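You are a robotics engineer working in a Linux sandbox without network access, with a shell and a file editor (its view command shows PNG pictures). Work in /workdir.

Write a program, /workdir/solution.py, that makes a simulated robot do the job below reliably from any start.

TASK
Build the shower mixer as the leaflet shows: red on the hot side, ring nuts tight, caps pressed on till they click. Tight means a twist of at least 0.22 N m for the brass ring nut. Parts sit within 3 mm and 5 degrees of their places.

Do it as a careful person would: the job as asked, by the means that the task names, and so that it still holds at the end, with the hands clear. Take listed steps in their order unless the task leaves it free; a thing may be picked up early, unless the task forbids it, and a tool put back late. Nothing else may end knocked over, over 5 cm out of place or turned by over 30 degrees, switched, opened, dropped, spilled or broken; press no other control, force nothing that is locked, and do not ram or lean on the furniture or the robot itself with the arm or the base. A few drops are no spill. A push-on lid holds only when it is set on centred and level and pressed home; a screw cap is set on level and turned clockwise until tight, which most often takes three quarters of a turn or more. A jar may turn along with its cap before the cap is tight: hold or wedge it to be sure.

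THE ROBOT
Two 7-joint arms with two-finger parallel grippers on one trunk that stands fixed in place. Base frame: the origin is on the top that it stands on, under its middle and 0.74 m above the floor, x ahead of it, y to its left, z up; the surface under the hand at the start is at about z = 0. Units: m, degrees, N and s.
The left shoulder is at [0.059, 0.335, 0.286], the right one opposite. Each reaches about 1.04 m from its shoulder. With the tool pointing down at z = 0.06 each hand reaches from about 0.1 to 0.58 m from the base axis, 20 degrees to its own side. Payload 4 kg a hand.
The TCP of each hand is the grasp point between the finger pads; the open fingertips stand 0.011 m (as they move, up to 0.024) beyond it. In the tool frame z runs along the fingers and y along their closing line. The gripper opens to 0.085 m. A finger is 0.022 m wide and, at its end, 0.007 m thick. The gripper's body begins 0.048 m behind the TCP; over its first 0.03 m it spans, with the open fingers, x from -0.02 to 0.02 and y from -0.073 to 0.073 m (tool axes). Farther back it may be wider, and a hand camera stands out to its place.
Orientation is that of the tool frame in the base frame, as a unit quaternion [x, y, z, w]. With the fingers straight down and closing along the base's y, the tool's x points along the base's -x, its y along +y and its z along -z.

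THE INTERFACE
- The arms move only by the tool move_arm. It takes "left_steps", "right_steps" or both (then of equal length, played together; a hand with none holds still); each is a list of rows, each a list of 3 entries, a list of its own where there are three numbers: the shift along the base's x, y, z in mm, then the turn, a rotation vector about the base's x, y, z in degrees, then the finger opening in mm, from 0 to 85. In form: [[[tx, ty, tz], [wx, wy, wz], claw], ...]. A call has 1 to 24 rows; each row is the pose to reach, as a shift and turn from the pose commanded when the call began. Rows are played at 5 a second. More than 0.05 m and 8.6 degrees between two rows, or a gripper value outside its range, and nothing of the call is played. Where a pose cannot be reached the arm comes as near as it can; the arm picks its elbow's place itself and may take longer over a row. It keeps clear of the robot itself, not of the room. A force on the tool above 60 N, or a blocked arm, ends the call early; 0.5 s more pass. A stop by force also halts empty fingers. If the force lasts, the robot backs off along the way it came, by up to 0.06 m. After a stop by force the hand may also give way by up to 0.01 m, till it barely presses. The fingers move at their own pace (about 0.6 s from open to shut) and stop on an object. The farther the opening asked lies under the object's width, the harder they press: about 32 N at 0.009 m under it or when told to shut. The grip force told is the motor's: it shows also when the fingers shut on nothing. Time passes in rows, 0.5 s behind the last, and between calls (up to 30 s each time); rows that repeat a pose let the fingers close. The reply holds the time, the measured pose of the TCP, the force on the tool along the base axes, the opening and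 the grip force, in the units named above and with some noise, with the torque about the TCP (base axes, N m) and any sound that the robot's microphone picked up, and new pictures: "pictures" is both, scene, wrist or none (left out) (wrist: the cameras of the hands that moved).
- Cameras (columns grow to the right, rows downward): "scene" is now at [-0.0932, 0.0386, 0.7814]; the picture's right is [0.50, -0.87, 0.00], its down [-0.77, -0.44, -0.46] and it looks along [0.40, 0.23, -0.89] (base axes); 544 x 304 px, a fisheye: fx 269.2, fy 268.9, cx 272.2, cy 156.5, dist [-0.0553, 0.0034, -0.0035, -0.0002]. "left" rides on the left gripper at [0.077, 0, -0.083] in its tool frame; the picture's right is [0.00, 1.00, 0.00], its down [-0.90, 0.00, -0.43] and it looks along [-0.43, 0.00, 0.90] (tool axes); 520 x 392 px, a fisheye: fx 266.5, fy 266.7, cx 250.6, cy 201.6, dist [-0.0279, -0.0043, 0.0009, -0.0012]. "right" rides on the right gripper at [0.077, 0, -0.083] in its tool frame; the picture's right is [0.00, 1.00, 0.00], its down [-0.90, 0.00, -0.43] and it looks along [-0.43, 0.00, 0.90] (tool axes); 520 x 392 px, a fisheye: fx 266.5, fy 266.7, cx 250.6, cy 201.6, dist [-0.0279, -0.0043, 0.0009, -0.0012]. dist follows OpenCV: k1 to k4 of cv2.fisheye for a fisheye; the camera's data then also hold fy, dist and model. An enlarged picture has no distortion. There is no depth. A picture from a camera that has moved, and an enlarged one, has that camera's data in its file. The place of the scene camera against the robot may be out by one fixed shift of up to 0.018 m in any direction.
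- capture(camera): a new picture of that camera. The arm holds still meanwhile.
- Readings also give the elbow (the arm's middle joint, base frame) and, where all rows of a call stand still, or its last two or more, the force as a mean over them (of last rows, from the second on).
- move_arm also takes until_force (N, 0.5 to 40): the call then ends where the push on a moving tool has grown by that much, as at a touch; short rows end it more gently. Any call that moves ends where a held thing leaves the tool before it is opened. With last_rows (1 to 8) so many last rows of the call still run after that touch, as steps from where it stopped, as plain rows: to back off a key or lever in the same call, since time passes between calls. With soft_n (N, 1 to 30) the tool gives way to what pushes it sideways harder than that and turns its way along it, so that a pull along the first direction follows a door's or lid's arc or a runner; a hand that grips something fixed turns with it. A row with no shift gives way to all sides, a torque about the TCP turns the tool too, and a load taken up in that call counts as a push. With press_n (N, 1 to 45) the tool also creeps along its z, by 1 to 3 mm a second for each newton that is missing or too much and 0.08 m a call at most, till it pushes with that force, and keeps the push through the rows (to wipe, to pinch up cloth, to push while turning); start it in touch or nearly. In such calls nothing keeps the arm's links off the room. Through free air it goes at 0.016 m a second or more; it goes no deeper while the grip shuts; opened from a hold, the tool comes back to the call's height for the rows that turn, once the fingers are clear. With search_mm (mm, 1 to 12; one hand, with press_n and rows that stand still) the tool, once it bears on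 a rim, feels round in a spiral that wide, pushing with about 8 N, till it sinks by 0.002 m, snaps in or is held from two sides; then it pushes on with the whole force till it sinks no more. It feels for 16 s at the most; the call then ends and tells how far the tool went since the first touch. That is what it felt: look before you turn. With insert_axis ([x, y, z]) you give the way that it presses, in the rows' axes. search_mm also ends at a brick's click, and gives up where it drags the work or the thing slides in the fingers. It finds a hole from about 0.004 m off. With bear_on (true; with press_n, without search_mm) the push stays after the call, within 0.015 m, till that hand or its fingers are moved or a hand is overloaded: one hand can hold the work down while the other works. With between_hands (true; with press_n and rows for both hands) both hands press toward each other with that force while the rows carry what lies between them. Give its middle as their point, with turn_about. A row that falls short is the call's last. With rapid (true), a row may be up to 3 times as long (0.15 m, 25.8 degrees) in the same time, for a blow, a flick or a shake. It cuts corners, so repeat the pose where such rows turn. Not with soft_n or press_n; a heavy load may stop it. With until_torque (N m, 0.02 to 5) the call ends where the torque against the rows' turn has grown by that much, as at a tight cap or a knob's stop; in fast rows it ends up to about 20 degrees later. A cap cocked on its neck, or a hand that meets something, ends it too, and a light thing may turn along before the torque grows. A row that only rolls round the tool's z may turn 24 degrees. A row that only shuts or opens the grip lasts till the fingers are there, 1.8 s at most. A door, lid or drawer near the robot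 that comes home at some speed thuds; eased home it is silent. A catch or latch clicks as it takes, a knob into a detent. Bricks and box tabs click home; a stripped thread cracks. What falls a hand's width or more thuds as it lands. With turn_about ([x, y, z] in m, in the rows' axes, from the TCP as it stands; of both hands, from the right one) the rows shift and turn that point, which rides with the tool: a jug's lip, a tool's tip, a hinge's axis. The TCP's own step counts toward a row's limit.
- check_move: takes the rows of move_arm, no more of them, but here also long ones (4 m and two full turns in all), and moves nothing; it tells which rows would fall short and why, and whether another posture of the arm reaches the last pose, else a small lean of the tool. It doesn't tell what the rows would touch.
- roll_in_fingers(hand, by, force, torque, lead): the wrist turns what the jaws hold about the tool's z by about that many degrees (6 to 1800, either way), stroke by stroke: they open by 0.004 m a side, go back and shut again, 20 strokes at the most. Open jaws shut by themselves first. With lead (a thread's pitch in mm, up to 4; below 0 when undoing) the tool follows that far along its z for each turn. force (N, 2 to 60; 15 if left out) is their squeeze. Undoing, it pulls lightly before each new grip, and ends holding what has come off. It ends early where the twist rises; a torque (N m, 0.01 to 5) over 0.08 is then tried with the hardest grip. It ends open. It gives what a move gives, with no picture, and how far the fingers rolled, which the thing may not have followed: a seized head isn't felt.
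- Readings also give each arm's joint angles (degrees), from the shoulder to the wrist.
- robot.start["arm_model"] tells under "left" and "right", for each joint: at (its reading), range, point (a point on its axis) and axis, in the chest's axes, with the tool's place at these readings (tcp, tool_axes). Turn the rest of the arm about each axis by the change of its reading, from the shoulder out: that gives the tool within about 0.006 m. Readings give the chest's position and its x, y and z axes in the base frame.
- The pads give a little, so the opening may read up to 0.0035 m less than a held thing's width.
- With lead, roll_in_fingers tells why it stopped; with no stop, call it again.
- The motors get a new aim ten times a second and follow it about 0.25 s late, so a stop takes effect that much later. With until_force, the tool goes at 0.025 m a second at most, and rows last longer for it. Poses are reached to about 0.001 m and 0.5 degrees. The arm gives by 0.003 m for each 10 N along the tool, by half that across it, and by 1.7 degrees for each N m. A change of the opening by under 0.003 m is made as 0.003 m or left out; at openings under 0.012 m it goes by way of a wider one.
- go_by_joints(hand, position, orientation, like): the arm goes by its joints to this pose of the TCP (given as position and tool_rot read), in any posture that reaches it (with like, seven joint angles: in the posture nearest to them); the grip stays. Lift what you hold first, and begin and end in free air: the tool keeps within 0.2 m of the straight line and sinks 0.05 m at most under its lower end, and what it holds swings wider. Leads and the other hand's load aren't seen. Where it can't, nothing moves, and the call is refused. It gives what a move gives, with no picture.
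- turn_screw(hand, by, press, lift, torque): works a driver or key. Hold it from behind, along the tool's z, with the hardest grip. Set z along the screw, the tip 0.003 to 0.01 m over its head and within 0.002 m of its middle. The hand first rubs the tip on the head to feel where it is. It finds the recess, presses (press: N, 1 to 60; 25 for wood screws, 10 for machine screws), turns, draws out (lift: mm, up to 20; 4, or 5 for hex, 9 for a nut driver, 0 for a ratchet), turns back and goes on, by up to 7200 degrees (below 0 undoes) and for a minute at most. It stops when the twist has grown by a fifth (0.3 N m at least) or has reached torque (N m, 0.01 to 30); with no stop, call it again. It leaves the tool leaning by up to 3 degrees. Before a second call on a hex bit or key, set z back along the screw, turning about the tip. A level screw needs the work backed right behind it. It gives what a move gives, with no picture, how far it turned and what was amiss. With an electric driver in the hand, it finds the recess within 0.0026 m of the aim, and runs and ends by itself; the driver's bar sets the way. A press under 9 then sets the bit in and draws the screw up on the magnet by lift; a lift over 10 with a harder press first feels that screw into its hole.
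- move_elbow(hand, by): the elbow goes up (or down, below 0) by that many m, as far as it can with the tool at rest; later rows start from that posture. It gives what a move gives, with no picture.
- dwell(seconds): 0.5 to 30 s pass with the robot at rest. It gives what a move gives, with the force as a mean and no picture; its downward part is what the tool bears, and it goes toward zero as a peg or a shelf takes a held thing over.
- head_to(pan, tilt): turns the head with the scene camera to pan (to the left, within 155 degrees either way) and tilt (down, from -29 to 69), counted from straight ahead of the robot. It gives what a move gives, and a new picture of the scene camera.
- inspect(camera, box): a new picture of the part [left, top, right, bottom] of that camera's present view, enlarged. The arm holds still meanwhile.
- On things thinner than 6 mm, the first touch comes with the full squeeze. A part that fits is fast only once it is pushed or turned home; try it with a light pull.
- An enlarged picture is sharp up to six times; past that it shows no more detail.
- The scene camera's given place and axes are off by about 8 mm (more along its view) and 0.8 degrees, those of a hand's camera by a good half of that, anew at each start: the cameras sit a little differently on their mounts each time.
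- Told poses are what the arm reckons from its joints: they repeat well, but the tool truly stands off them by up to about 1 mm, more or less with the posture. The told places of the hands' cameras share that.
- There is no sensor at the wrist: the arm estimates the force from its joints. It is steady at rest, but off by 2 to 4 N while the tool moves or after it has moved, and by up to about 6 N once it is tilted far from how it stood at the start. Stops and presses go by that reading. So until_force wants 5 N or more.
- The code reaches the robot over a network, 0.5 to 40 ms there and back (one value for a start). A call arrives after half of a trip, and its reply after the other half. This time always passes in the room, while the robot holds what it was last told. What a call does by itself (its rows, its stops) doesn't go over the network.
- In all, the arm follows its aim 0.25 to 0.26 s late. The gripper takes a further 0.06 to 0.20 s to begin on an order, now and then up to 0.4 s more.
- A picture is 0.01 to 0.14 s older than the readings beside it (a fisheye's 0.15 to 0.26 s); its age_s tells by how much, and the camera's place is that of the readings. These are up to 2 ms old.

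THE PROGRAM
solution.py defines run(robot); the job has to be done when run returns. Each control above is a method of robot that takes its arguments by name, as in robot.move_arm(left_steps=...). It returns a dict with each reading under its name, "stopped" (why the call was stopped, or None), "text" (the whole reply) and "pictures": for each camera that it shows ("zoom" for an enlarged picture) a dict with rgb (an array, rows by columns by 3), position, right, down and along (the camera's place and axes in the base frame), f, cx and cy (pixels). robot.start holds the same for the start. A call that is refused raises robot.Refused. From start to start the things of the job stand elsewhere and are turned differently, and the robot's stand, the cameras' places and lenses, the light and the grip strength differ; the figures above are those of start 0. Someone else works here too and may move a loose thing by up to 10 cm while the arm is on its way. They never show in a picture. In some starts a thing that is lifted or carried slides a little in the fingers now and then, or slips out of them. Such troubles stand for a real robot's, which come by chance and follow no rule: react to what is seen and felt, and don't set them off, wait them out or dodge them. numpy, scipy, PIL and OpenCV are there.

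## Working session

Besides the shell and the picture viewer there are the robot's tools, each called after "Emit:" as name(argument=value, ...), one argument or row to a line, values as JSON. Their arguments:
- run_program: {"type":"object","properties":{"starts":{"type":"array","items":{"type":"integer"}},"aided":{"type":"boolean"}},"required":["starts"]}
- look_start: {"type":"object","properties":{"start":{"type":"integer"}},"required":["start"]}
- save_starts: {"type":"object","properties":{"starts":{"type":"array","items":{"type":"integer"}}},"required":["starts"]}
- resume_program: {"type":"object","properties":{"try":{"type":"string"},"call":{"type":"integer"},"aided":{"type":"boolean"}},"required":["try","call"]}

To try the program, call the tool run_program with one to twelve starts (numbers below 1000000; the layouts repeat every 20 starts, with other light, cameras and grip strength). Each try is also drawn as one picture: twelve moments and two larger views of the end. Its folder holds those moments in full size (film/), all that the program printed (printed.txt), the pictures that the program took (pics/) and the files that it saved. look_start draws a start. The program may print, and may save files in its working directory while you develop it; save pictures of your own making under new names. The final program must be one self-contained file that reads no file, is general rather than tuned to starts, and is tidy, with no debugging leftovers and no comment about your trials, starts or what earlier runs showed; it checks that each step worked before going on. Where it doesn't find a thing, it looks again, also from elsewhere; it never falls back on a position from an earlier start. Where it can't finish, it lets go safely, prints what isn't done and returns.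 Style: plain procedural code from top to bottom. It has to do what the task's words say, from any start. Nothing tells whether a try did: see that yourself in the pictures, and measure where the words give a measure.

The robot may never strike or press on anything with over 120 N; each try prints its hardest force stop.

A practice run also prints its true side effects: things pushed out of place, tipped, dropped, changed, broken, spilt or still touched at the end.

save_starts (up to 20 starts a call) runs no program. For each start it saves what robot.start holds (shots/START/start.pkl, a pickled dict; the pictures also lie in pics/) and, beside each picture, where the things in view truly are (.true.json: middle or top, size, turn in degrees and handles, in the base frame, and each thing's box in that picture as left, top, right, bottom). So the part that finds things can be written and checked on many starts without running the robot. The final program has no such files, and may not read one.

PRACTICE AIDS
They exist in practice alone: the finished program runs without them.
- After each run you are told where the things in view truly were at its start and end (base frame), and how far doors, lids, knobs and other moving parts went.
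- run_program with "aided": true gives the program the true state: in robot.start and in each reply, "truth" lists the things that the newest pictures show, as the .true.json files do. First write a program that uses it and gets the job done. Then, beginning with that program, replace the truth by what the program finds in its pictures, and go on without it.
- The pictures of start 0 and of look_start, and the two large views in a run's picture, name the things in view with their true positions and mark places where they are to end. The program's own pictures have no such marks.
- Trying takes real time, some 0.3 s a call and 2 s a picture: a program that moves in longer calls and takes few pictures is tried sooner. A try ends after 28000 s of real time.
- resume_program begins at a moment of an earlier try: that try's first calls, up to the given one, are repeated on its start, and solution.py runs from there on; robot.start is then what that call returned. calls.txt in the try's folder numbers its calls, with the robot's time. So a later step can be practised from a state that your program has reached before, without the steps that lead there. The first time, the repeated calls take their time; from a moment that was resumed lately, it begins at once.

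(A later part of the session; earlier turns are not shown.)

Emit:
run_program(
  starts=[71,22,23,25,26,27],
)

```text
start 71: the program ran to its end; ended at 1109 s after 479 calls; force stops 0; side effects: none; picture: runs/025_start71/film.png
truly, at the start (base frame, m): red mixer cartridge middle [0.342, 0.299, 0.04], turned -46.0 degrees; white mixer cartridge middle [0.3, 0.37, 0.037], turned -90.0 degrees; blue mixer cartridge middle [0.3, 0.49, 0.044], turned -90.0 degrees; chrome cover plate middle [0.3, -0.12, 0.015], turned -90.0 degrees; chrome sleeve middle [0.351, 0.026, 0.007], turned 104.0 degrees; black fluted handle middle [0.16, -0.045, 0.015], turned -90.0 degrees; chrome sleeve middle [0.228, -0.12, 0.011], turned -90.0 degrees; black fluted handle middle [0.16, -0.125, 0.015], turned -90.0 degrees; brass ring nut middle [0.228, 0.497, 0.011], turned -90.0 degrees; brass ring nut middle [0.228, 0.43, 0.011], turned -90.0 degrees; brass ring nut middle [0.228, 0.362, 0.011], turned -90.0 degrees; red index cap middle [0.162, 0.395, 0.011], turned -90.0 degrees; blue index cap middle [0.162, 0.465, 0.011], turned -90.0 degrees; chrome diverter cap middle [0.19, -0.2, 0.016], turned -90.0 degrees; shower mixer leaflet middle [0.49, 0.188, 0.133], turned -88.0 degrees; shower mixer body middle [0.26, 0.17, 0.029], turned -90.0 degrees
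truly, at the end (base frame, m): red mixer cartridge middle [0.261, 0.244, 0.076], turned 105.0 degrees; white mixer cartridge middle [0.261, 0.169, 0.069], turned -75.0 degrees; blue mixer cartridge middle [0.261, 0.094, 0.076], turned -172.0 degrees; chrome cover plate middle [0.262, 0.17, 0.066], turned -90.0 degrees; chrome sleeve middle [0.262, 0.093, 0.078], turned 38.0 degrees; black fluted handle middle [0.261, 0.094, 0.097], turned -87.0 degrees; chrome sleeve middle [0.261, 0.243, 0.078], turned 99.0 degrees; black fluted handle middle [0.261, 0.244, 0.097], turned -89.0 degrees; brass ring nut middle [0.261, 0.169, 0.055], turned -118.0 degrees; brass ring nut middle [0.261, 0.244, 0.055], turned -136.0 degrees; brass ring nut middle [0.261, 0.094, 0.055], turned -103.0 degrees; red index cap middle [0.261, 0.244, 0.115], turned -89.0 degrees; blue index cap middle [0.261, 0.094, 0.115], turned 47.0 degrees; chrome diverter cap middle [0.261, 0.169, 0.099], turned -96.0 degrees; teal beach shorts middle [0.484, 0.591, 0.034], its own corners (two of the hem, then the upper outer ends) [[0.439, 0.601, 0.001], [0.447, 0.472, 0.001], [0.552, 0.472, 0.006], [0.577, 0.621, 0.002]], the middle of its top edge [0.504, 0.515, 0.001], 18% lying open; cartridge tray middle [0.23, 0.43, 0.006], turned -90.0 degrees
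The mixer is built.

start 22: the program ran to its end; ended at 957 s after 413 calls; force stops 0; side effects: none; picture: runs/025_start22/film.png
truly, at the start (base frame, m): red mixer cartridge middle [0.35, 0.38, 0.044], turned -90.0 degrees; white mixer cartridge middle [0.405, 0.355, 0.033], turned 18.0 degrees; blue mixer cartridge middle [0.35, 0.44, 0.044], turned -90.0 degrees; chrome cover plate middle [0.35, -0.149, 0.015], turned -87.0 degrees; chrome sleeve middle [0.275, -0.082, 0.011], turned -87.0 degrees; black fluted handle middle [0.207, -0.08, 0.015], turned -87.0 degrees; chrome sleeve middle [0.278, -0.152, 0.011], turned -87.0 degrees; black fluted handle middle [0.211, -0.16, 0.015], turned -87.0 degrees; brass ring nut middle [0.278, 0.448, 0.011], turned -90.0 degrees; brass ring nut middle [0.278, 0.38, 0.011], turned -90.0 degrees; brass ring nut middle [0.278, 0.313, 0.011], turned -90.0 degrees; red index cap middle [0.212, 0.345, 0.011], turned -90.0 degrees; blue index cap middle [0.212, 0.415, 0.011], turned -90.0 degrees; chrome diverter cap middle [0.244, -0.234, 0.016], turned -87.0 degrees; shower mixer leaflet middle [0.553, 0.14, 0.133], turned -89.0 degrees; shower mixer body middle [0.31, 0.12, 0.029], turned -90.0 degrees
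truly, at the end (base frame, m): red mixer cartridge middle [0.311, 0.195, 0.076], turned -74.0 degrees; white mixer cartridge middle [0.31, 0.12, 0.069], turned 176.0 degrees; blue mixer cartridge middle [0.31, 0.045, 0.076], turned -157.0 degrees; chrome cover plate middle [0.311, 0.121, 0.066], turned -90.0 degrees; chrome sleeve middle [0.311, 0.195, 0.078], turned -86.0 degrees; black fluted handle middle [0.31, 0.195, 0.097], turned -72.0 degrees; chrome sleeve middle [0.31, 0.045, 0.078], turned 94.0 degrees; black fluted handle middle [0.31, 0.045, 0.097], turned -102.0 degrees; brass ring nut middle [0.31, 0.195, 0.055], turned -89.0 degrees; brass ring nut middle [0.31, 0.045, 0.055], turned -149.0 degrees; brass ring nut middle [0.31, 0.12, 0.055], turned -142.0 degrees; red index cap middle [0.311, 0.195, 0.115], turned 114.0 degrees; blue index cap middle [0.31, 0.045, 0.115], turned 67.0 degrees; chrome diverter cap middle [0.31, 0.12, 0.099], turned -74.0 degrees; teal beach shorts middle [0.534, 0.541, 0.034], its own corners (two of the hem, then the upper outer ends) [[0.488, 0.551, 0.001], [0.497, 0.422, 0.001], [0.601, 0.423, 0.006], [0.627, 0.571, 0.002]], the middle of its top edge [0.554, 0.465, 0.001], 18% lying open; cartridge tray middle [0.279, 0.38, 0.006], turned -90.0 degrees
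The mixer is built.

start 23: the program ran to its end; ended at 955 s after 421 calls; force stops 0; side effects: none; picture: runs/025_start23/film.png
truly, at the start (base frame, m): red mixer cartridge middle [0.35, 0.38, 0.044], turned -90.0 degrees; white mixer cartridge middle [0.407, 0.341, 0.033], turned -179.0 degrees; blue mixer cartridge middle [0.35, 0.44, 0.044], turned -90.0 degrees; chrome cover plate middle [0.355, -0.164, 0.015], turned -93.0 degrees; chrome sleeve middle [0.287, -0.09, 0.011], turned -93.0 degrees; black fluted handle middle [0.22, -0.081, 0.015], turned -93.0 degrees; chrome sleeve middle [0.283, -0.16, 0.011], turned -93.0 degrees; black fluted handle middle [0.215, -0.161, 0.015], turned -93.0 degrees; brass ring nut middle [0.278, 0.447, 0.011], turned -90.0 degrees; brass ring nut middle [0.278, 0.38, 0.011], turned -90.0 degrees; brass ring nut middle [0.278, 0.312, 0.011], turned -90.0 degrees; red index cap middle [0.212, 0.345, 0.011], turned -90.0 degrees; blue index cap middle [0.212, 0.415, 0.011], turned -90.0 degrees; chrome diverter cap middle [0.241, -0.238, 0.016], turned -93.0 degrees; shower mixer leaflet middle [0.54, 0.108, 0.133], turned -88.0 degrees; shower mixer body middle [0.31, 0.12, 0.029], turned -90.0 degrees
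truly, at the end (base frame, m): red mixer cartridge middle [0.311, 0.195, 0.076], turned -75.0 degrees; white mixer cartridge middle [0.31, 0.119, 0.069], turned -14.0 degrees; blue mixer cartridge middle [0.31, 0.044, 0.076], turned -157.0 degrees; chrome cover plate middle [0.311, 0.12, 0.066], turned -90.0 degrees; chrome sleeve middle [0.31, 0.194, 0.078], turned -48.0 degrees; black fluted handle middle [0.311, 0.045, 0.097], turned -100.0 degrees; chrome sleeve middle [0.311, 0.044, 0.078], turned -85.0 degrees; black fluted handle middle [0.311, 0.195, 0.097], turned -93.0 degrees; brass ring nut middle [0.31, 0.045, 0.055], turned 42.0 degrees; brass ring nut middle [0.31, 0.195, 0.055], turned -112.0 degrees; brass ring nut middle [0.31, 0.12, 0.055], turned -143.0 degrees; red index cap middle [0.311, 0.195, 0.115], turned 151.0 degrees; blue index cap middle [0.31, 0.044, 0.115], turned 38.0 degrees; chrome diverter cap middle [0.31, 0.119, 0.099], turned -72.0 degrees; teal beach shorts middle [0.534, 0.54, 0.034], its own corners (two of the hem, then the upper outer ends) [[0.488, 0.551, 0.001], [0.497, 0.422, 0.001], [0.602, 0.422, 0.006], [0.627, 0.571, 0.002]], the middle of its top edge [0.554, 0.465, 0.001], 18% lying open; cartridge tray middle [0.28, 0.38, 0.006], turned -90.0 degrees
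The mixer is built.

start 25: the program ran to its end; ended at 823 s after 304 calls; force stops 0; side effects: none; picture: runs/025_start25/film.png
truly, at the start (base frame, m): red mixer cartridge middle [0.342, 0.402, 0.044], turned -92.0 degrees; white mixer cartridge middle [0.407, 0.296, 0.033], turned -104.0 degrees; blue mixer cartridge middle [0.344, 0.462, 0.044], turned -92.0 degrees; chrome cover plate middle [0.352, -0.159, 0.015], turned -94.0 degrees; chrome sleeve middle [0.284, -0.085, 0.011], turned -94.0 degrees; black fluted handle middle [0.217, -0.076, 0.015], turned -94.0 degrees; chrome sleeve middle [0.28, -0.155, 0.011], turned -94.0 degrees; black fluted handle middle [0.212, -0.155, 0.015], turned -94.0 degrees; brass ring nut middle [0.273, 0.472, 0.011], turned -92.0 degrees; brass ring nut middle [0.27, 0.405, 0.011], turned -92.0 degrees; brass ring nut middle [0.268, 0.337, 0.011], turned -92.0 degrees; red index cap middle [0.203, 0.372, 0.011], turned -92.0 degrees; blue index cap middle [0.206, 0.442, 0.011], turned -92.0 degrees; chrome diverter cap middle [0.237, -0.232, 0.016], turned -94.0 degrees; teal beach shorts middle [0.534, 0.54, 0.034], its own corners (two of the hem, then the upper outer ends) [[0.488, 0.551, 0.001], [0.497, 0.422, 0.001], [0.602, 0.422, 0.006], [0.627, 0.571, 0.002]], the middle of its top edge [0.554, 0.465, 0.001], 18% lying open; shower mixer leaflet middle [0.544, 0.126, 0.133], turned -89.0 degrees
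truly, at the end (base frame, m): red mixer cartridge middle [0.31, 0.195, 0.076], turned -165.0 degrees; white mixer cartridge middle [0.31, 0.12, 0.069], turned 10.0 degrees; blue mixer cartridge middle [0.31, 0.045, 0.076], turned -166.0 degrees; chrome cover plate middle [0.311, 0.12, 0.066], turned -90.0 degrees; chrome sleeve middle [0.284, -0.085, 0.011], turned -94.0 degrees; black fluted handle middle [0.217, -0.076, 0.015], turned -94.0 degrees; chrome sleeve middle [0.28, -0.155, 0.011], turned -94.0 degrees; black fluted handle middle [0.212, -0.155, 0.015], turned -94.0 degrees; brass ring nut middle [0.31, 0.195, 0.055], turned -94.0 degrees; brass ring nut middle [0.31, 0.045, 0.055], turned -109.0 degrees; brass ring nut middle [0.31, 0.12, 0.055], turned -122.0 degrees; red index cap middle [0.203, 0.372, 0.011], turned -92.0 degrees; blue index cap middle [0.206, 0.442, 0.011], turned -92.0 degrees; chrome diverter cap middle [0.237, -0.232, 0.016], turned -94.0 degrees; teal beach shorts middle [0.534, 0.54, 0.034], its own corners (two of the hem, then the upper outer ends) [[0.488, 0.551, 0.001], [0.497, 0.422, 0.001], [0.602, 0.422, 0.006], [0.627, 0.571, 0.002]], the middle of its top edge [0.554, 0.465, 0.001], 18% lying open; cartridge tray middle [0.273, 0.405, 0.006], turned -92.0 degrees
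Stopping: no plate is to be found.
Not done: cover plate, hot sleeve, cold sleeve, hot handle, cold handle, red index cap, blue index cap, diverter cap

start 26: the program ran to its end; ended at 910 s after 403 calls; force stops 0; side effects: none; picture: runs/025_start26/film.png
truly, at the start (base frame, m): red mixer cartridge middle [0.35, 0.48, 0.044], turned -90.0 degrees; white mixer cartridge middle [0.408, 0.384, 0.033], turned -105.0 degrees; blue mixer cartridge middle [0.35, 0.54, 0.044], turned -90.0 degrees; chrome cover plate middle [0.353, -0.061, 0.015], turned -84.0 degrees; chrome sleeve middle [0.286, 0.024, 0.011], turned 112.0 degrees; black fluted handle middle [0.207, 0.0, 0.015], turned -84.0 degrees; chrome sleeve middle [0.281, -0.068, 0.011], turned -84.0 degrees; black fluted handle middle [0.214, -0.079, 0.015], turned -84.0 degrees; brass ring nut middle [0.278, 0.547, 0.011], turned -90.0 degrees; brass ring nut middle [0.278, 0.48, 0.011], turned -90.0 degrees; brass ring nut middle [0.278, 0.412, 0.011], turned -90.0 degrees; red index cap middle [0.212, 0.445, 0.011], turned -90.0 degrees; blue index cap middle [0.212, 0.515, 0.011], turned -90.0 degrees; chrome diverter cap middle [0.251, -0.151, 0.016], turned -84.0 degrees; shower mixer leaflet middle [0.547, 0.232, 0.133], turned -88.0 degrees; shower mixer body middle [0.31, 0.22, 0.029], turned -90.0 degrees
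truly, at the end (base frame, m): red mixer cartridge middle [0.312, 0.295, 0.076], turned -149.0 degrees; white mixer cartridge middle [0.311, 0.22, 0.069], turned 54.0 degrees; blue mixer cartridge middle [0.311, 0.145, 0.076], turned -172.0 degrees; chrome cover plate middle [0.312, 0.22, 0.066], turned -90.0 degrees; chrome sleeve middle [0.31, 0.145, 0.078], turned 30.0 degrees; black fluted handle middle [0.31, 0.144, 0.097], turned -76.0 degrees; chrome sleeve middle [0.312, 0.296, 0.078], turned -91.0 degrees; black fluted handle middle [0.312, 0.296, 0.097], turned -61.0 degrees; brass ring nut middle [0.311, 0.295, 0.055], turned 100.0 degrees; brass ring nut middle [0.311, 0.22, 0.055], turned -105.0 degrees; brass ring nut middle [0.31, 0.145, 0.055], turned -127.0 degrees; red index cap middle [0.312, 0.295, 0.115], turned 128.0 degrees; blue index cap middle [0.311, 0.145, 0.115], turned 102.0 degrees; chrome diverter cap middle [0.311, 0.22, 0.099], turned -65.0 degrees; cartridge tray middle [0.28, 0.48, 0.006], turned -90.0 degrees; teal beach shorts middle [0.534, 0.64, 0.034], its own corners (two of the hem, then the upper outer ends) [[0.489, 0.651, 0.001], [0.497, 0.522, 0.001], [0.602, 0.522, 0.006], [0.627, 0.671, 0.002]], the middle of its top edge [0.554, 0.565, 0.001], 18% lying open
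The mixer is built.

start 27: the program ran to its end; ended at 967 s after 397 calls; force stops 1, the hardest at 60 N; side effects: none; picture: runs/025_start27/film.png
truly, at the start (base frame, m): red mixer cartridge middle [0.35, 0.38, 0.044], turned -90.0 degrees; white mixer cartridge middle [0.403, 0.344, 0.033], turned -16.0 degrees; blue mixer cartridge middle [0.35, 0.44, 0.044], turned -90.0 degrees; chrome cover plate middle [0.345, -0.174, 0.015], turned -94.0 degrees; chrome sleeve middle [0.278, -0.098, 0.011], turned -94.0 degrees; black fluted handle middle [0.211, -0.089, 0.015], turned -94.0 degrees; chrome sleeve middle [0.273, -0.168, 0.011], turned -94.0 degrees; black fluted handle middle [0.205, -0.168, 0.015], turned -94.0 degrees; brass ring nut middle [0.278, 0.448, 0.011], turned -90.0 degrees; brass ring nut middle [0.278, 0.38, 0.011], turned -90.0 degrees; brass ring nut middle [0.278, 0.313, 0.011], turned -90.0 degrees; red index cap middle [0.212, 0.345, 0.011], turned -90.0 degrees; blue index cap middle [0.212, 0.415, 0.011], turned -90.0 degrees; chrome diverter cap middle [0.229, -0.245, 0.016], turned -94.0 degrees; shower mixer leaflet middle [0.553, 0.124, 0.133], turned -90.0 degrees; shower mixer body middle [0.31, 0.12, 0.029], turned -90.0 degrees
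truly, at the end (base frame, m): red mixer cartridge middle [0.311, 0.195, 0.076], turned -75.0 degrees; white mixer cartridge middle [0.311, 0.119, 0.069], turned 147.0 degrees; blue mixer cartridge middle [0.31, 0.044, 0.076], turned -157.0 degrees; chrome cover plate middle [0.311, 0.119, 0.066], turned -90.0 degrees; chrome sleeve middle [0.311, 0.195, 0.078], turned -86.0 degrees; black fluted handle middle [0.311, 0.195, 0.097], turned -73.0 degrees; chrome sleeve middle [0.31, 0.045, 0.078], turned 93.0 degrees; black fluted handle middle [0.311, 0.044, 0.097], turned -117.0 degrees; brass ring nut middle [0.311, 0.195, 0.055], turned -153.0 degrees; brass ring nut middle [0.31, 0.045, 0.055], turned -151.0 degrees; brass ring nut middle [0.31, 0.12, 0.055], turned 131.0 degrees; red index cap middle [0.311, 0.195, 0.115], turned 38.0 degrees; blue index cap middle [0.31, 0.044, 0.115], turned 37.0 degrees; chrome diverter cap middle [0.311, 0.119, 0.099], turned -39.0 degrees; teal beach shorts middle [0.534, 0.541, 0.034], its own corners (two of the hem, then the upper outer ends) [[0.488, 0.551, 0.001], [0.497, 0.422, 0.001], [0.601, 0.423, 0.006], [0.627, 0.571, 0.002]], the middle of its top edge [0.554, 0.465, 0.001], 18% lying open; cartridge tray middle [0.28, 0.38, 0.006], turned -90.0 degrees
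The mixer is built.
```

```bash
cd /workdir && python3 dev/an.py 025 | cut -c1-220 | head -120
```

```text
== 025_start22
s12 v71 367 move l t894.1 p[305.4 45.4 140.0] hd-21.8 ln20.5 rl0.7 w18.8 g36.0 e0.69 {'press_n': 10 'search_mm': 3 'insert_axis': [0 0 -1]}  >> the left tool went since the first touch: [-0.0011 -0.0003 0.0001]  stopped 
s13 v77 # held diverter cap [-0.4249 1.638 0.329] [-0.2316 -0.4157 0] 0.6085
== 025_start23
s3 v27 # sight nut [275.6 444.3 3.593] [-2.674 -3.719 -0.01697] 0.02703
s3 v28 # scan br.nut[279, 380, 4]1.33 br.nut[279, 313, 4]1.32 br.nu
s3 v31 # held nut [0.2929 1.715 0.5145] [0.08012 -0.02514 0] 0.7355
s12 v74 # held index cap [0.8136 -0.1751 1.504] [0.001112 1.729 0] 0.7465
== 025_start25
 v3 # cal right [-7.527 3.13 9.19] 90.12 0.5921
 v5 # mount right [-2.316 -2.659 11.17] [0.4441 1.331 -3.559] [309.5 119.3] 93.81 8.23
 v6 # cal left [2.442 4.179 7.784] 92.55 0.5712
 v7 # cal left [6.605 1.567 6.905] 92.74 0.5307
 v8 # cal left [5.707 -5.054 6.838] 92.83 0.4861
 v9 # cal left [-1.827 -5.28 7.033] 92.41 0.5304
 v10 # cal left [-3.796 0.9917 8.06] 92.58 0.5204
s1 v18 # sight short cartridge [407.5 295.2 0.3826] [-5.43 2.669 0.3826] 0.7743
s2 v22 # sight long cartridge [344.1 462.8 4.455] [-3.652 3.196 0.4548] 0.7929
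s3 v28 # target [2.899 -0.516 0.03678] 0.765
s4 v35 # held nut [0.3861 1.635 -0.2003] [-0.1516 0.5565 0] 0.7564
s5 v40 # sight nut [275.1 403.9 4.337] [3.577 -0.6632 0.3367] 0.7381
s5 v42 # held nut [0.4025 2.127 -0.8095] [-0.7001 0.6686 0] 0.7535
s5 v46 # check [-3.861 -0.8034 2.005] [0.08744 -0.4112 0] 0.713
s6 v47 # sight plate [346 -158.4 12.34] [-7.539 2.865 -0.09731] 0.2835
s6 v48 # scan pl.plate[353, -157, 13]1.21 pl.handle[213, -163, 4]1.
s6 v49 # sight plate [345.4 -159.6 12.6] [-7.9 -2.628 0.01504] 0.2819
s6 v50 # scan pl.sleeve[287, -84, 4]1.24 pl.handle[220, -72, 4]1.23
s6 v54 270 move l t739.8 p[311.7 119.6 81.6] hd-90.0 ln-0.5 rl0.3 w55.9 g41.1 e0.67 {'press_n': 10 'search_mm': 3 'insert_axis': [0 0 -1]}  >> the left tool went since the first touch: [0.0005 0.0021 -0.0242]  stopped in
s6 v55 # check [-0.9432 0.9105 1.274] [0.07875 0.07997 -0.4292] 0.3211
s6 v56 # scan re.index [203, 374, 4]1.09 bl.index [209, 444, 4]1.02
s6 v57 # scan pl.handle[212, -75, 4]1.04 re.index [203, 374, 4]1.09
s6 v58 # scan pl.sleeve[288, -85, 4]1.26 pl.sleeve[282, -155, 4]1.2
s6 v59 # scan re.index [203, 375, 4]1.04 bl.index [208, 445, 4]0.90
s6 v60 # scan pl.handle[212, -73, 4]0.96 pl.divert[280, -78, 4]0.79
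s6 v61 # scan pl.sleeve[288, -84, 4]1.29 pl.sleeve[282, -154, 4]1.2
s6 v62 # scan re.index [202, 374, 4]1.03 bl.index [207, 444, 4]1.00
s6 v63 # scan pl.handle[211, -76, 4]0.93 re.index [202, 374, 4]1.03
s6 v64 # scan pl.sleeve[281, -157, 4]1.13 pl.handle[213, -162, 4]1.
== 025_start26
s1 v20 # held short cartridge [-2.135 1.25 0.6331] [-0.2938 0.242 0] 0.6081
s2 v24 # held long cartridge [0.08014 1.07 0.1989] [-0.1058 0.4614 0] 0.6182
s5 v37 # sight nut [278 413.1 3.285] [4.298 0.5261 -0.715] 0.7817
== 025_start27
s1 v20 # held short cartridge [1.606 0.5443 3.019] [0.03168 0.1266 0] 0.6984
s1 v20 95 move l t199.6 p[310.6 119.3 82.6] hd-44.9 ln0.0 rl-0.1 w15.6 g37.9 e0.67 {'press_n': 30 'insert_axis': [0 0 -1]}  >> stopped in row 11 (left hand): the force on the tool passed its limit at 60 N (the readings a
s12 v71 # held index cap [1.71 0.3307 0.3281] [0.07001 -0.02993 0] 0.7669
== 025_start71
s0 v16 # held long cartridge [2.451 0.2008 -0.08149] [0.3884 0.2686 0] 0.709
s1 v20 # held short cartridge [-0.4683 1.609 0.7021] [0.2397 0.4538 0] 0.6944
s2 v24 # held long cartridge [1.706 1.5 0.1838] [0.3738 0.4528 0] 0.6904
s3 v27 # REFUSED go_by_joints it found no way there; nothing moved
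s3 v28 # scan br.nut[229, 429, 4]1.32 br.nut[230, 362, 4]1.31 br.nu
s3 v32 # check [2.551 0.218 4.34] [-0.4724 -0.0473 0] 0.7386
s5 v43 # sight nut [225.6 362.1 3.588] [-4.625 0.5951 -0.4122] 0.7868
s7 v57 # scan pl.sleeve[226, -121, 4]1.18 pl.handle[158, -47, 4]1.1
s7 v60 # held sleeve [2.026 -0.2797 -0.349] [0.01671 0.5539 0] 0.7775
s7 v60 # target [2.79 -0.7289 -0.009619] 0.7695
s8 v62 # sight sleeve [351.6 22.64 0.1112] [4.373 -4.174 0.1112] 0.7785
s8 v64 # held sleeve [0.6203 1.716 0.1398] [-0.07634 0.5326 0] 0.7674
s9 v68 # held handle [0.1144 1.889 0.003206] [-0.06069 0.2474 0] 0.7394
s9 v68 360 move l t909.4 p[261.2 243.5 115.4] hd-29.0 ln0.2 rl0.4 w42.8 g31.7 e0.70 {'press_n': 10 'search_mm': 3 'insert_axis': [0 0 -1]}  >> the left tool went since the first touch: [-0.0005 -0.0009 0.0]  stopped in r
s10 v72 # held handle [0.3185 1.947 -0.4902] [-0.03391 0.1055 0] 0.7823
s11 v76 # target [3.093 0.5348 0.01013] 0.8762
s12 v80 # held index cap [-1.064 2.061 -0.3203] [-0.3003 0.05937 0] 0.7743
s12 v80 428 move l t1030.3 p[256.8 95.6 137.9] hd-21.0 ln20.4 rl0.0 w18.7 g32.5 e0.70 {'press_n': 10 'search_mm': 3 'insert_axis': [0 0 -1]}  >> the left tool went since the first touch: [-0.0002 0.0007 -0.0055]    stopp
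```

```bash
cd /workdir && wc -l dev/p_*.py && cat dev/p_head.py dev/p_task.py
```

```text
  235 dev/p_bench.py
   68 dev/p_head.py
  199 dev/p_motion.py
  324 dev/p_task.py
  306 dev/p_vision.py
 1132 total
"""Builds the shower mixer in the order of its leaflet, finding and checking every part with the hand cameras."""
import cv2
import numpy as np
from scipy.optimize import least_squares
from scipy.spatial.transform import Rotation

# ---------------------------------------------------------------- the robot (m, degrees)

UP = np.array([0.0, 0.0, 1.0])
LEVEL = np.eye(3)
SHOULDER = {"left": np.array([0.059, 0.335, 0.286]), "right": np.array([0.059, -0.335, 0.286])}
UPPER_ARM, FOREARM, WRIST = 0.4208, 0.3143, 0.3095
JOINT_RANGE = ([-160, -100, -80, 20, -140, 12, -156], [160, 100, 80, 142.5, 140, 110, 156])
DRAWN_IN = [-2, 0, 127, 0, 55]
CRUISE = 0.19
LEANS = range(0, 46, 5)
CAMERA_AT = np.array([0.077, 0.0, -0.083])

# ---------------------------------------------------------------- the kit (sections in mm)

# Turned parts: the corners (radius, height) that show as edges, then those that close the section.
CARTRIDGE_FOOT = [(12, 0.6), (12, 5.4), (12, 7.4), (12, 22.6), (8, 22.6), (8, 49.5), (7, 50.5), (4, 50.5)]
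SECTIONS = {
    "socket": ([(12.4, -1.2), (13.6, 0), (16.3, 0), (16.9, -0.6)], [(16.9, -24), (12.4, -24)]),
    "long cartridge": (CARTRIDGE_FOOT + [(4, 79.3), (2.8, 80.5)], [(0, 80.5), (0, 0)]),
    "short cartridge": (CARTRIDGE_FOOT + [(4, 65.3), (2.8, 66.5)], [(0, 66.5), (0, 0)]),
    "nut": ([(21.2, 0.6), (20.6, 14), (8.8, 14), (8.8, 11)], [(17.4, 11), (17.4, 0)]),
    "holder": ([(16.4, 0), (16.4, 8), (13.6, 8), (13.6, 0)], []),
    "hole": ([(9.4, 8), (9.4, 0)], [(28, 0), (28, 8)]),
    "sleeve": ([(15, 0.6), (15, 13.8), (14.5, 14.4), (9.6, 14.4), (8.7, 13.3), (8.7, 1.1)], [(9.6, 0)]),
    "handle": ([(21, 0), (21, 22), (5.5, 22), (4.5, 21)], [(4.5, 0)]),
    "index cap": ([(9.5, 0.4), (9.5, 11.1), (7.5, 13.1)], [(0, 13.1), (0, 0)]),
    "diverter cap": ([(15, 0.6), (15, 22.3), (12.9, 24.4)], [(0, 24.4), (0, 0)]),
}
# The circles by which a part is spotted in an overview.
RINGS = {"socket": [(13.0, -0.6), (16.6, 0)], "long cartridge": [(12, 22.6), (8, 49.5), (3.6, 79.8)],
         "short cartridge": [(12, 22.6), (8, 49.5), (3.6, 65.8)], "nut": [(8.8, 14), (20.8, 14)], "hole": [(9.4, 8)],
         "sleeve": [(9.2, 14), (14.7, 14)], "handle": [(5, 21.5), (21, 22)], "index cap": [(9.5, 11.1), (7.5, 13.1)],
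         "diverter cap": [(15, 22.3), (12.9, 24.4)]}
SPACING = 0.075
SOCKET_TOP = 0.058
# Things with three openings in a row, and outlines that are rectangles: length, width, height.
ROWS = {"body": "socket", "plate": "hole"}
RECTANGLES = {"plate": (0.224, 0.056, 0.008), "small tray": (0.2, 0.22, 0.0), "large tray": (0.26, 0.24, 0.0)}
TRAY_FLOOR = 0.004
LEAFLET_TOP = 0.275
COLOURS = {"long cartridge": ("red", "blue"), "short cartridge": ("plain",), "nut": ("brass",), "index cap": ("red", "blue")}
# For each part (m): the width gripped, the fingertips' height over its foot, and the height of its foot
# where it first comes to rest on the mixer and where it is home.
HANDLING = {"long cartridge": (0.016, 0.024, 0.053, 0.036), "short cartridge": (0.016, 0.024, 0.053, 0.036),
            "nut": (0.043, 0.003, 0.0528, 0.048), "plate": (0.056, -0.002, 0.0623, 0.0623),
            "sleeve": (0.03, 0.003, 0.0708, 0.0708), "handle": (0.043, 0.006, 0.0865, 0.0865),
            "index cap": (0.019, 0.0025, 0.1099, 0.1087), "diverter cap": (0.03, 0.006, 0.0879, 0.0867)}
NUT_TORQUE, NUT_PITCH = 0.45, 1.6
HOT, MIDDLE, COLD = 1, 0, -1
LEAFLET = [("red cartridge", "long cartridge", "red", HOT), ("white cartridge", "short cartridge", "plain", MIDDLE),
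           ("blue cartridge", "long cartridge", "blue", COLD), ("hot ring nut", "nut", "brass", HOT),
           ("middle ring nut", "nut", "brass", MIDDLE), ("cold ring nut", "nut", "brass", COLD),
           ("cover plate", "plate", "plain", MIDDLE), ("hot sleeve", "sleeve", "plain", HOT),
           ("cold sleeve", "sleeve", "plain", COLD), ("hot handle", "handle", "plain", HOT),
           ("cold handle", "handle", "plain", COLD), ("red index cap", "index cap", "red", HOT),
           ("blue index cap", "index cap", "blue", COLD), ("diverter cap", "diverter cap", "plain", MIDDLE)]

state = {}


class CannotFinish(Exception):
    """The job cannot be carried on."""


# ---------------------------------------------------------------- fetching a part

def mixer():
    """All that stands of the mixer, as things that hide others."""
    return [("body", state["body"]), *state["built"]]


def seat_of(shape, socket):
    return socket_at(socket, HANDLING[shape][3]), state["body"][1]


def sight_part(hand, part, span):
    """Takes a close look at a part and renews its pose."""
    shape, pose = part["shape"], part["pose"]
    view = take_view(hand, pose[0] + height_of(shape) / 2 * UP, radius_of(shape) + span + 0.008)
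    pose, score = locate(view, shape, pose, span, (0.002, 0.002, 0.0007, 0, 0, 2 * (shape == "plate")), among=mixer())
    mark(view, shape, pose, score)  #D
    note("sight", shape, pose[0] * 1000, (pose[0] - part["pose"][0]) * 1000, score)  #D
    if score < 0.5 or (shape in COLOURS and colour_of(view, shape, pose) != part["colour"]):
        return False
    part["pose"] = pose
    return True


def close_on(hand, position, axes, width):
    """Feels its way down to the pose and grips. Tells whether a thing of this width is in the fingers."""
    line(hand, position, axes, step=0.005, until_force=7)
    if np.linalg.norm(reading(hand, "position") - position) < 0.002:
        set_opening(hand, max(width - 0.012, 0))
        if abs(reading(hand, "width") - width + 0.001) < 0.003:
            return True
        set_opening(hand, width + 0.01)
    return False


def pick(hand, part, heading, lean):
    """Grips a part, looking again on the way down. Gives the part's pose in the tool's axes, or None."""
    shape = part["shape"]
    width, lowest = HANDLING[shape][:2]
    turn = heading - yaw_of(part["pose"][1])
    above = height_of(shape) - lowest + 0.01

    def aim(height):
        position, axes = grip_pose(shape, part["pose"][0], yaw_of(part["pose"][1]) + turn, lean)
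        return position + height * UP, axes

    state["opening"][hand] = width + 0.01
    if travel(hand, *aim(CRUISE - aim(0)[0][2])) and sight_part(hand, part, 0.012):
        line(hand, *aim(above))
        if sight_part(hand, part, 0.004) and close_on(hand, *aim(0), width):
            position, axes = tool_pose(hand)
            return (part["pose"][0] - position) @ axes * [1, 0, 1], axes.T @ part["pose"][1]
    state["failed"].append((hand, part["pose"][0], heading))
    return None


def holding(hand):
    return reading(hand, "grasp_force") > 5 and reading(hand, "width") > state["opening"][hand] + 0.003


def held_pose(hand, grip):
    position, axes = tool_pose(hand)
    return position + axes @ grip[0], axes @ grip[1]


def tool_for(grip, pose):
    """The tool's pose that gives the held part this pose."""
    axes = pose[1] @ grip[1].T
    return pose[0] - axes @ grip[0], axes


def sight_held(hand, view, shape, grip):
    """Measures how a part sits in the fingers; it may have slid or swivelled there."""
    position, axes = tool_pose(hand)
    foot, part_axes = held_pose(hand, grip)
    slack = (0.002, 0.001, 0.002, 1, 4, 1.0 * (shape == "plate"))
    pose, score = locate(view, shape, (foot, part_axes), 0.004, slack, axes)
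    if score < 0.62:
        contact = position + tip_reach(HANDLING[shape][0]) * axes[:, 2]
        tries = []
        for slide in (-0.004, 0, 0.004, 0.008, 0.012):
            for swivel in (-20, -10, 0, 10, 20):
                turn = Rotation.from_rotvec(swivel * axes[:, 1], degrees=True).as_matrix()
                guess = (contact + turn @ (foot - contact) + slide * axes[:, 2], turn @ part_axes)
                tries.append(search(view, shape, guess, axes.T[:2], 0.012))
        tries = [refine(view, shape, guess, slack, axes) for guess, _ in sorted(tries, key=lambda fit: -fit[1])[:4]]
        pose, score = max(tries + [(pose, score)], key=lambda fit: fit[1])
    mark(view, shape, pose, score)  #D
    note("held", shape, ((pose[0] - position) @ axes - grip[0]) * 1000, turn_between(part_axes, pose[1]) @ axes, score)  #D
    return ((pose[0] - position) @ axes, axes.T @ pose[1]) if score > 0.4 else grip


def find_part(shape, colour):
    """The loose parts of this kind; looks over the bench again if none is known."""
    for heading in (None, 0, 70, -70):
        if heading is not None:
            survey(heading)
        parts = [part for part in state["loose"] if (part["shape"], part["colour"]) == (shape, colour)]
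        if parts:
            break
    return parts


def forget(part):
    state["loose"] = [other for other in state["loose"] if other is not part]


def look_round(point):
    scan(look_down(point, 0.17), np.r_[point[:2], 0], 0.16)


# ---------------------------------------------------------------- putting a part on

def offer(hand, shape, socket, grip, heading, lean):
    """Sights the held part and its place in one picture, then lowers it. Gives its grip once it rests there, or None."""
    rest, home = HANDLING[shape][2:]
    base = "socket" if "cartridge" in shape else "short cartridge" if socket == MIDDLE else "long cartridge"
    base_pose = (socket_at(socket, SOCKET_TOP if base == "socket" else HANDLING[base][3]), LEVEL)
    top = base_pose[0][2] + height_of("long cartridge" if shape == "plate" else base)
    others = [thing for thing in mixer() if np.linalg.norm(thing[1][0] - base_pose[0]) > 0.003]
    upright = turned(heading + yaw_of(attitude(0, lean) @ grip[1]))
    aside = np.zeros(3) if base == "socket" else [-0.065, 0, 0] if shape == "plate" else turned(heading) @ [-0.03, 0, 0]
    if shape == "plate":
        upright = turned(yaw_of(state["body"][1]) + 180 * round((yaw_of(upright) - yaw_of(state["body"][1])) / 180))
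    position, axes = tool_for(grip, (np.r_[base_pose[0][:2], top + 0.025] + aside, upright))
    rise(hand)
    if not (holding(hand) and travel(hand, np.r_[position[:2], CRUISE], axes)):
        state["failed"] += [(hand, base_pose[0], heading)] * int(holding(hand))
        return None
    for attempt in range(4):
        line(hand, *tool_for(grip, (np.r_[base_pose[0][:2], top + 0.016] + aside, upright)))
        if not holding(hand):
            return None
        view = take_view(hand, np.r_[base_pose[0][:2], top + 0.01] + np.divide(aside, 2), radius_of(shape) + 0.022)
        grip = sight_held(hand, view, shape, grip)
        if shape == "plate":
            view = take_view(hand, base_pose[0] + 0.05 * UP, 0.04)
        found, score = locate(view, base, base_pose, 0.004, (0.001, 0.001, 0.0002, 0, 0, 0), among=others + [(shape, held_pose(hand, grip))])
        mark(view, base, found, score)  #D
        note("target", (found[0] - base_pose[0]) * 1000, score)  #D
        spot = (found if score > 0.45 else base_pose)[0][:2]
        state["body"][0][:2] += 0.3 * (spot - socket_at(socket, 0)[:2])
        line(hand, *tool_for(grip, (np.r_[spot, top + 0.007], upright)))
        depth = rest + 0.002 if "cap" in shape else rest - 0.003
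        line(hand, *tool_for(grip, (np.r_[spot, depth], upright)), step=0.004, until_force=7)
        note("foot", held_pose(hand, grip)[0] * 1000)  #D
        if holding(hand) and held_pose(hand, grip)[0][2] > rest + 0.0028:
            play(hand, [tool_pose(hand)] * 10, press_n=10, search_mm=3, insert_axis=[0, 0, -1])
            note("foot", held_pose(hand, grip)[0] * 1000)  #D
        if not holding(hand):
            return None
        if held_pose(hand, grip)[0][2] < rest + 0.0028:
            return grip
        rise(hand, reading(hand, "position")[2] + top + 0.016 - held_pose(hand, grip)[0][2])
    state["failed"].append((hand, base_pose[0], heading))
    return None


def let_go(hand):
    set_opening(hand, min(reading(hand, "width") + 0.012, 0.085))
    rise(hand, 0.17)


def set_down(hand):
    """Lowers what the hand holds until it bears on something, and lets go."""
    if holding(hand):
        line(hand, np.r_[reading(hand, "position")[:2], 0.022], step=0.004, until_force=7)
    let_go(hand)


def put_back(hand, part, grip, heading, lean):
    """Stands the held part where it came from."""
    position, axes = tool_for(grip, (part["pose"][0], turned(yaw_of(attitude(heading, lean) @ grip[1]))))
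    if travel(hand, np.r_[position[:2], CRUISE], axes):
        line(hand, position + 0.025 * UP, axes)
    set_down(hand)


def push_cartridge(hand, shape, grip):
    """Pushes a held cartridge past its seal, as hard as it needs, down to the socket's floor."""
    for force in (22, 24, 30, 34, 40, 45, 45):
        play(hand, [tool_pose(hand)] * 12, press_n=force, insert_axis=[0, 0, -1])
        note("foot", held_pose(hand, grip)[0] * 1000)  #D
        if held_pose(hand, grip)[0][2] < HANDLING[shape][3] + 0.0007:
            return True
    return False


def push_cap(hand, forces):
    """Presses down harder and harder until a click is heard."""
    clicks = state["clicks"]
    for force in forces:
        if state["clicks"] == clicks:
            play(hand, [tool_pose(hand)] * 8, press_n=force, insert_axis=[0, 0, -1])


def press_cap(part):
    """Presses a cap that rests on its stem with the tips of the shut fingers."""
    shape = part["shape"]
    _, hand, _, heading, _ = plan_grip(part, part["pose"], [0])
    axes = attitude(heading)
    state["opening"][hand] = 0.05
    if not (travel(hand, np.r_[part["pose"][0][:2], CRUISE], axes) and sight_part(hand, part, 0.004)):
        return
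    set_opening(hand, 0.0)
    line(hand, part["pose"][0] + (height_of(shape) + tip_reach(0) + 0.004) * UP, axes)
    push_cap(hand, (15, 26, 34, 40, 45, 45))
    rise(hand)
    set_opening(hand, 0.05)


def tighten(hand):
    """Screws the held nut down until the twist has risen to the torque wanted."""
    for _ in range(4):
        reply = call("roll_in_fingers", hand=hand, by=1200, lead=NUT_PITCH, torque=NUT_TORQUE, force=20)
        if "torque asked" in reply["text"]:
            return True
    return False


def on_mixer(hand, shape, socket):
    """The pose of such a part on this socket, if the hand's camera sees one there."""
    rest, home = HANDLING[shape][2:]
    view = take_view(hand, socket_at(socket, home + height_of(shape) / 2), radius_of(shape) + 0.015)
    fits = [locate(view, shape, (socket_at(socket, height), state["body"][1]), 0.004, (0.002, 0.002, 0.003, 1, 1, 0.5), among=mixer())
            for height in np.arange(home, rest + 0.001, 0.004)]
    pose, score = max(fits, key=lambda fit: fit[1])
    mark(view, shape, pose, score)  #D
    note("check", (pose[0] - socket_at(socket, home)) * 1000, turn_between(state["body"][1], pose[1]), score)  #D
    return pose if score > 0.5 and np.hypot(*(pose[0] - socket_at(socket, 0))[:2]) < 0.004 else None


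def fetch_and_fit(shape, colour, socket):
    """Brings a loose part to its socket and makes it fast. Tells whether it is fast, or None if it never set out."""
    seat = seat_of(shape, socket)
    plans = [(plan_grip(part, seat), part) for part in find_part(shape, colour)]
    if not plans:
        raise CannotFinish(f"no {shape} is to be found")
    (cost, hand, lean, heading, place_heading), part = min(plans, key=lambda plan: plan[0][0])
    grip = pick(hand, part, heading, lean) if np.isfinite(cost) else None
    forget(part)
    state["clicks"] = 0
    resting = grip and offer(hand, shape, socket, grip, place_heading, lean)
    if grip and not resting and not holding(hand):
        let_go(hand)
        survey(0)
        travel(hand, np.r_[seat[0][:2], CRUISE], attitude(place_heading, lean))
        return False
    if not resting:
        if grip:
            put_back(hand, part, grip, heading, lean)
        look_round(part["pose"][0])
        return None
    if "cap" in shape:
        push_cap(hand, (14, 24))
        return state["clicks"] > 0
    return make_fast(hand, shape, resting) if shape != "nut" or lean == 0 else False


def make_fast(hand, shape, grip):
    return tighten(hand) if shape == "nut" else "cartridge" not in shape or push_cartridge(hand, shape, grip)


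def refit(part, socket):
    """Makes a part fast that rests on its socket."""
    shape = part["shape"]
    if "cap" in shape:
        press_cap(part)
        return state["clicks"] > 0
    _, hand, lean, heading, _ = plan_grip(part, seat_of(shape, socket), [0] if shape == "nut" else LEANS)
    grip = pick(hand, part, heading, lean)
    return grip is not None and make_fast(hand, shape, grip)


def install(shape, colour, socket):
    """Puts a part on, makes it fast and checks by sight that it is home."""
    rest, home = HANDLING[shape][2:]
    pose = None
    for _ in range(10):
        if pose is None:
            fast = fetch_and_fit(shape, colour, socket)
        else:
            fast = refit({"shape": shape, "colour": colour, "pose": (pose[0], state["body"][1])}, socket)
        if fast is not None:
            let_go(working_hand())
            pose = on_mixer(working_hand(), shape, socket)
            if pose is not None and (fast or rest == home) and pose[0][2] < home + 0.0028:
                state["built"].append((shape, seat_of(shape, socket)))
                return
    raise CannotFinish(f"the {shape} does not go home")


def begin(robot):
    state.update(robot=robot, start=robot.start, now=robot.start, parked=set(), aim={}, clicks=0,
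                 body=(np.array([0.25, 0.16, SOCKET_TOP]), turned(90)), trays={}, loose=[], built=[], failed=[],
                 mount={hand: np.zeros(6) for hand in SHOULDER}, grey={hand: np.ones(3) for hand in SHOULDER},
                 opening={hand: 0.085 for hand in SHOULDER})


def build():
    for _, shape, colour, socket in LEAFLET[len(state["built"]):]:
        checkpoint(f"s{len(state['built'])}")  #D
        install(shape, colour, socket)


def run(robot):
    begin(robot)
    try:
        find_body()
        for hand in ("right", "left"):
            if not (calibrate(hand) or calibrate(hand)):
                raise CannotFinish(f"the {hand} camera's views of the body do not agree")
        survey(0)
        build()
    except (CannotFinish, robot.Refused) as trouble:
        print(f"Stopping: {trouble}.")
    for hand in SHOULDER:
        if holding(hand):
            set_down(hand)
        park(hand)
    undone = [step[0] for step in LEAFLET[len(state["built"]):]]
    print("Not done: " + ", ".join(undone) if undone else "The mixer is built.")
```

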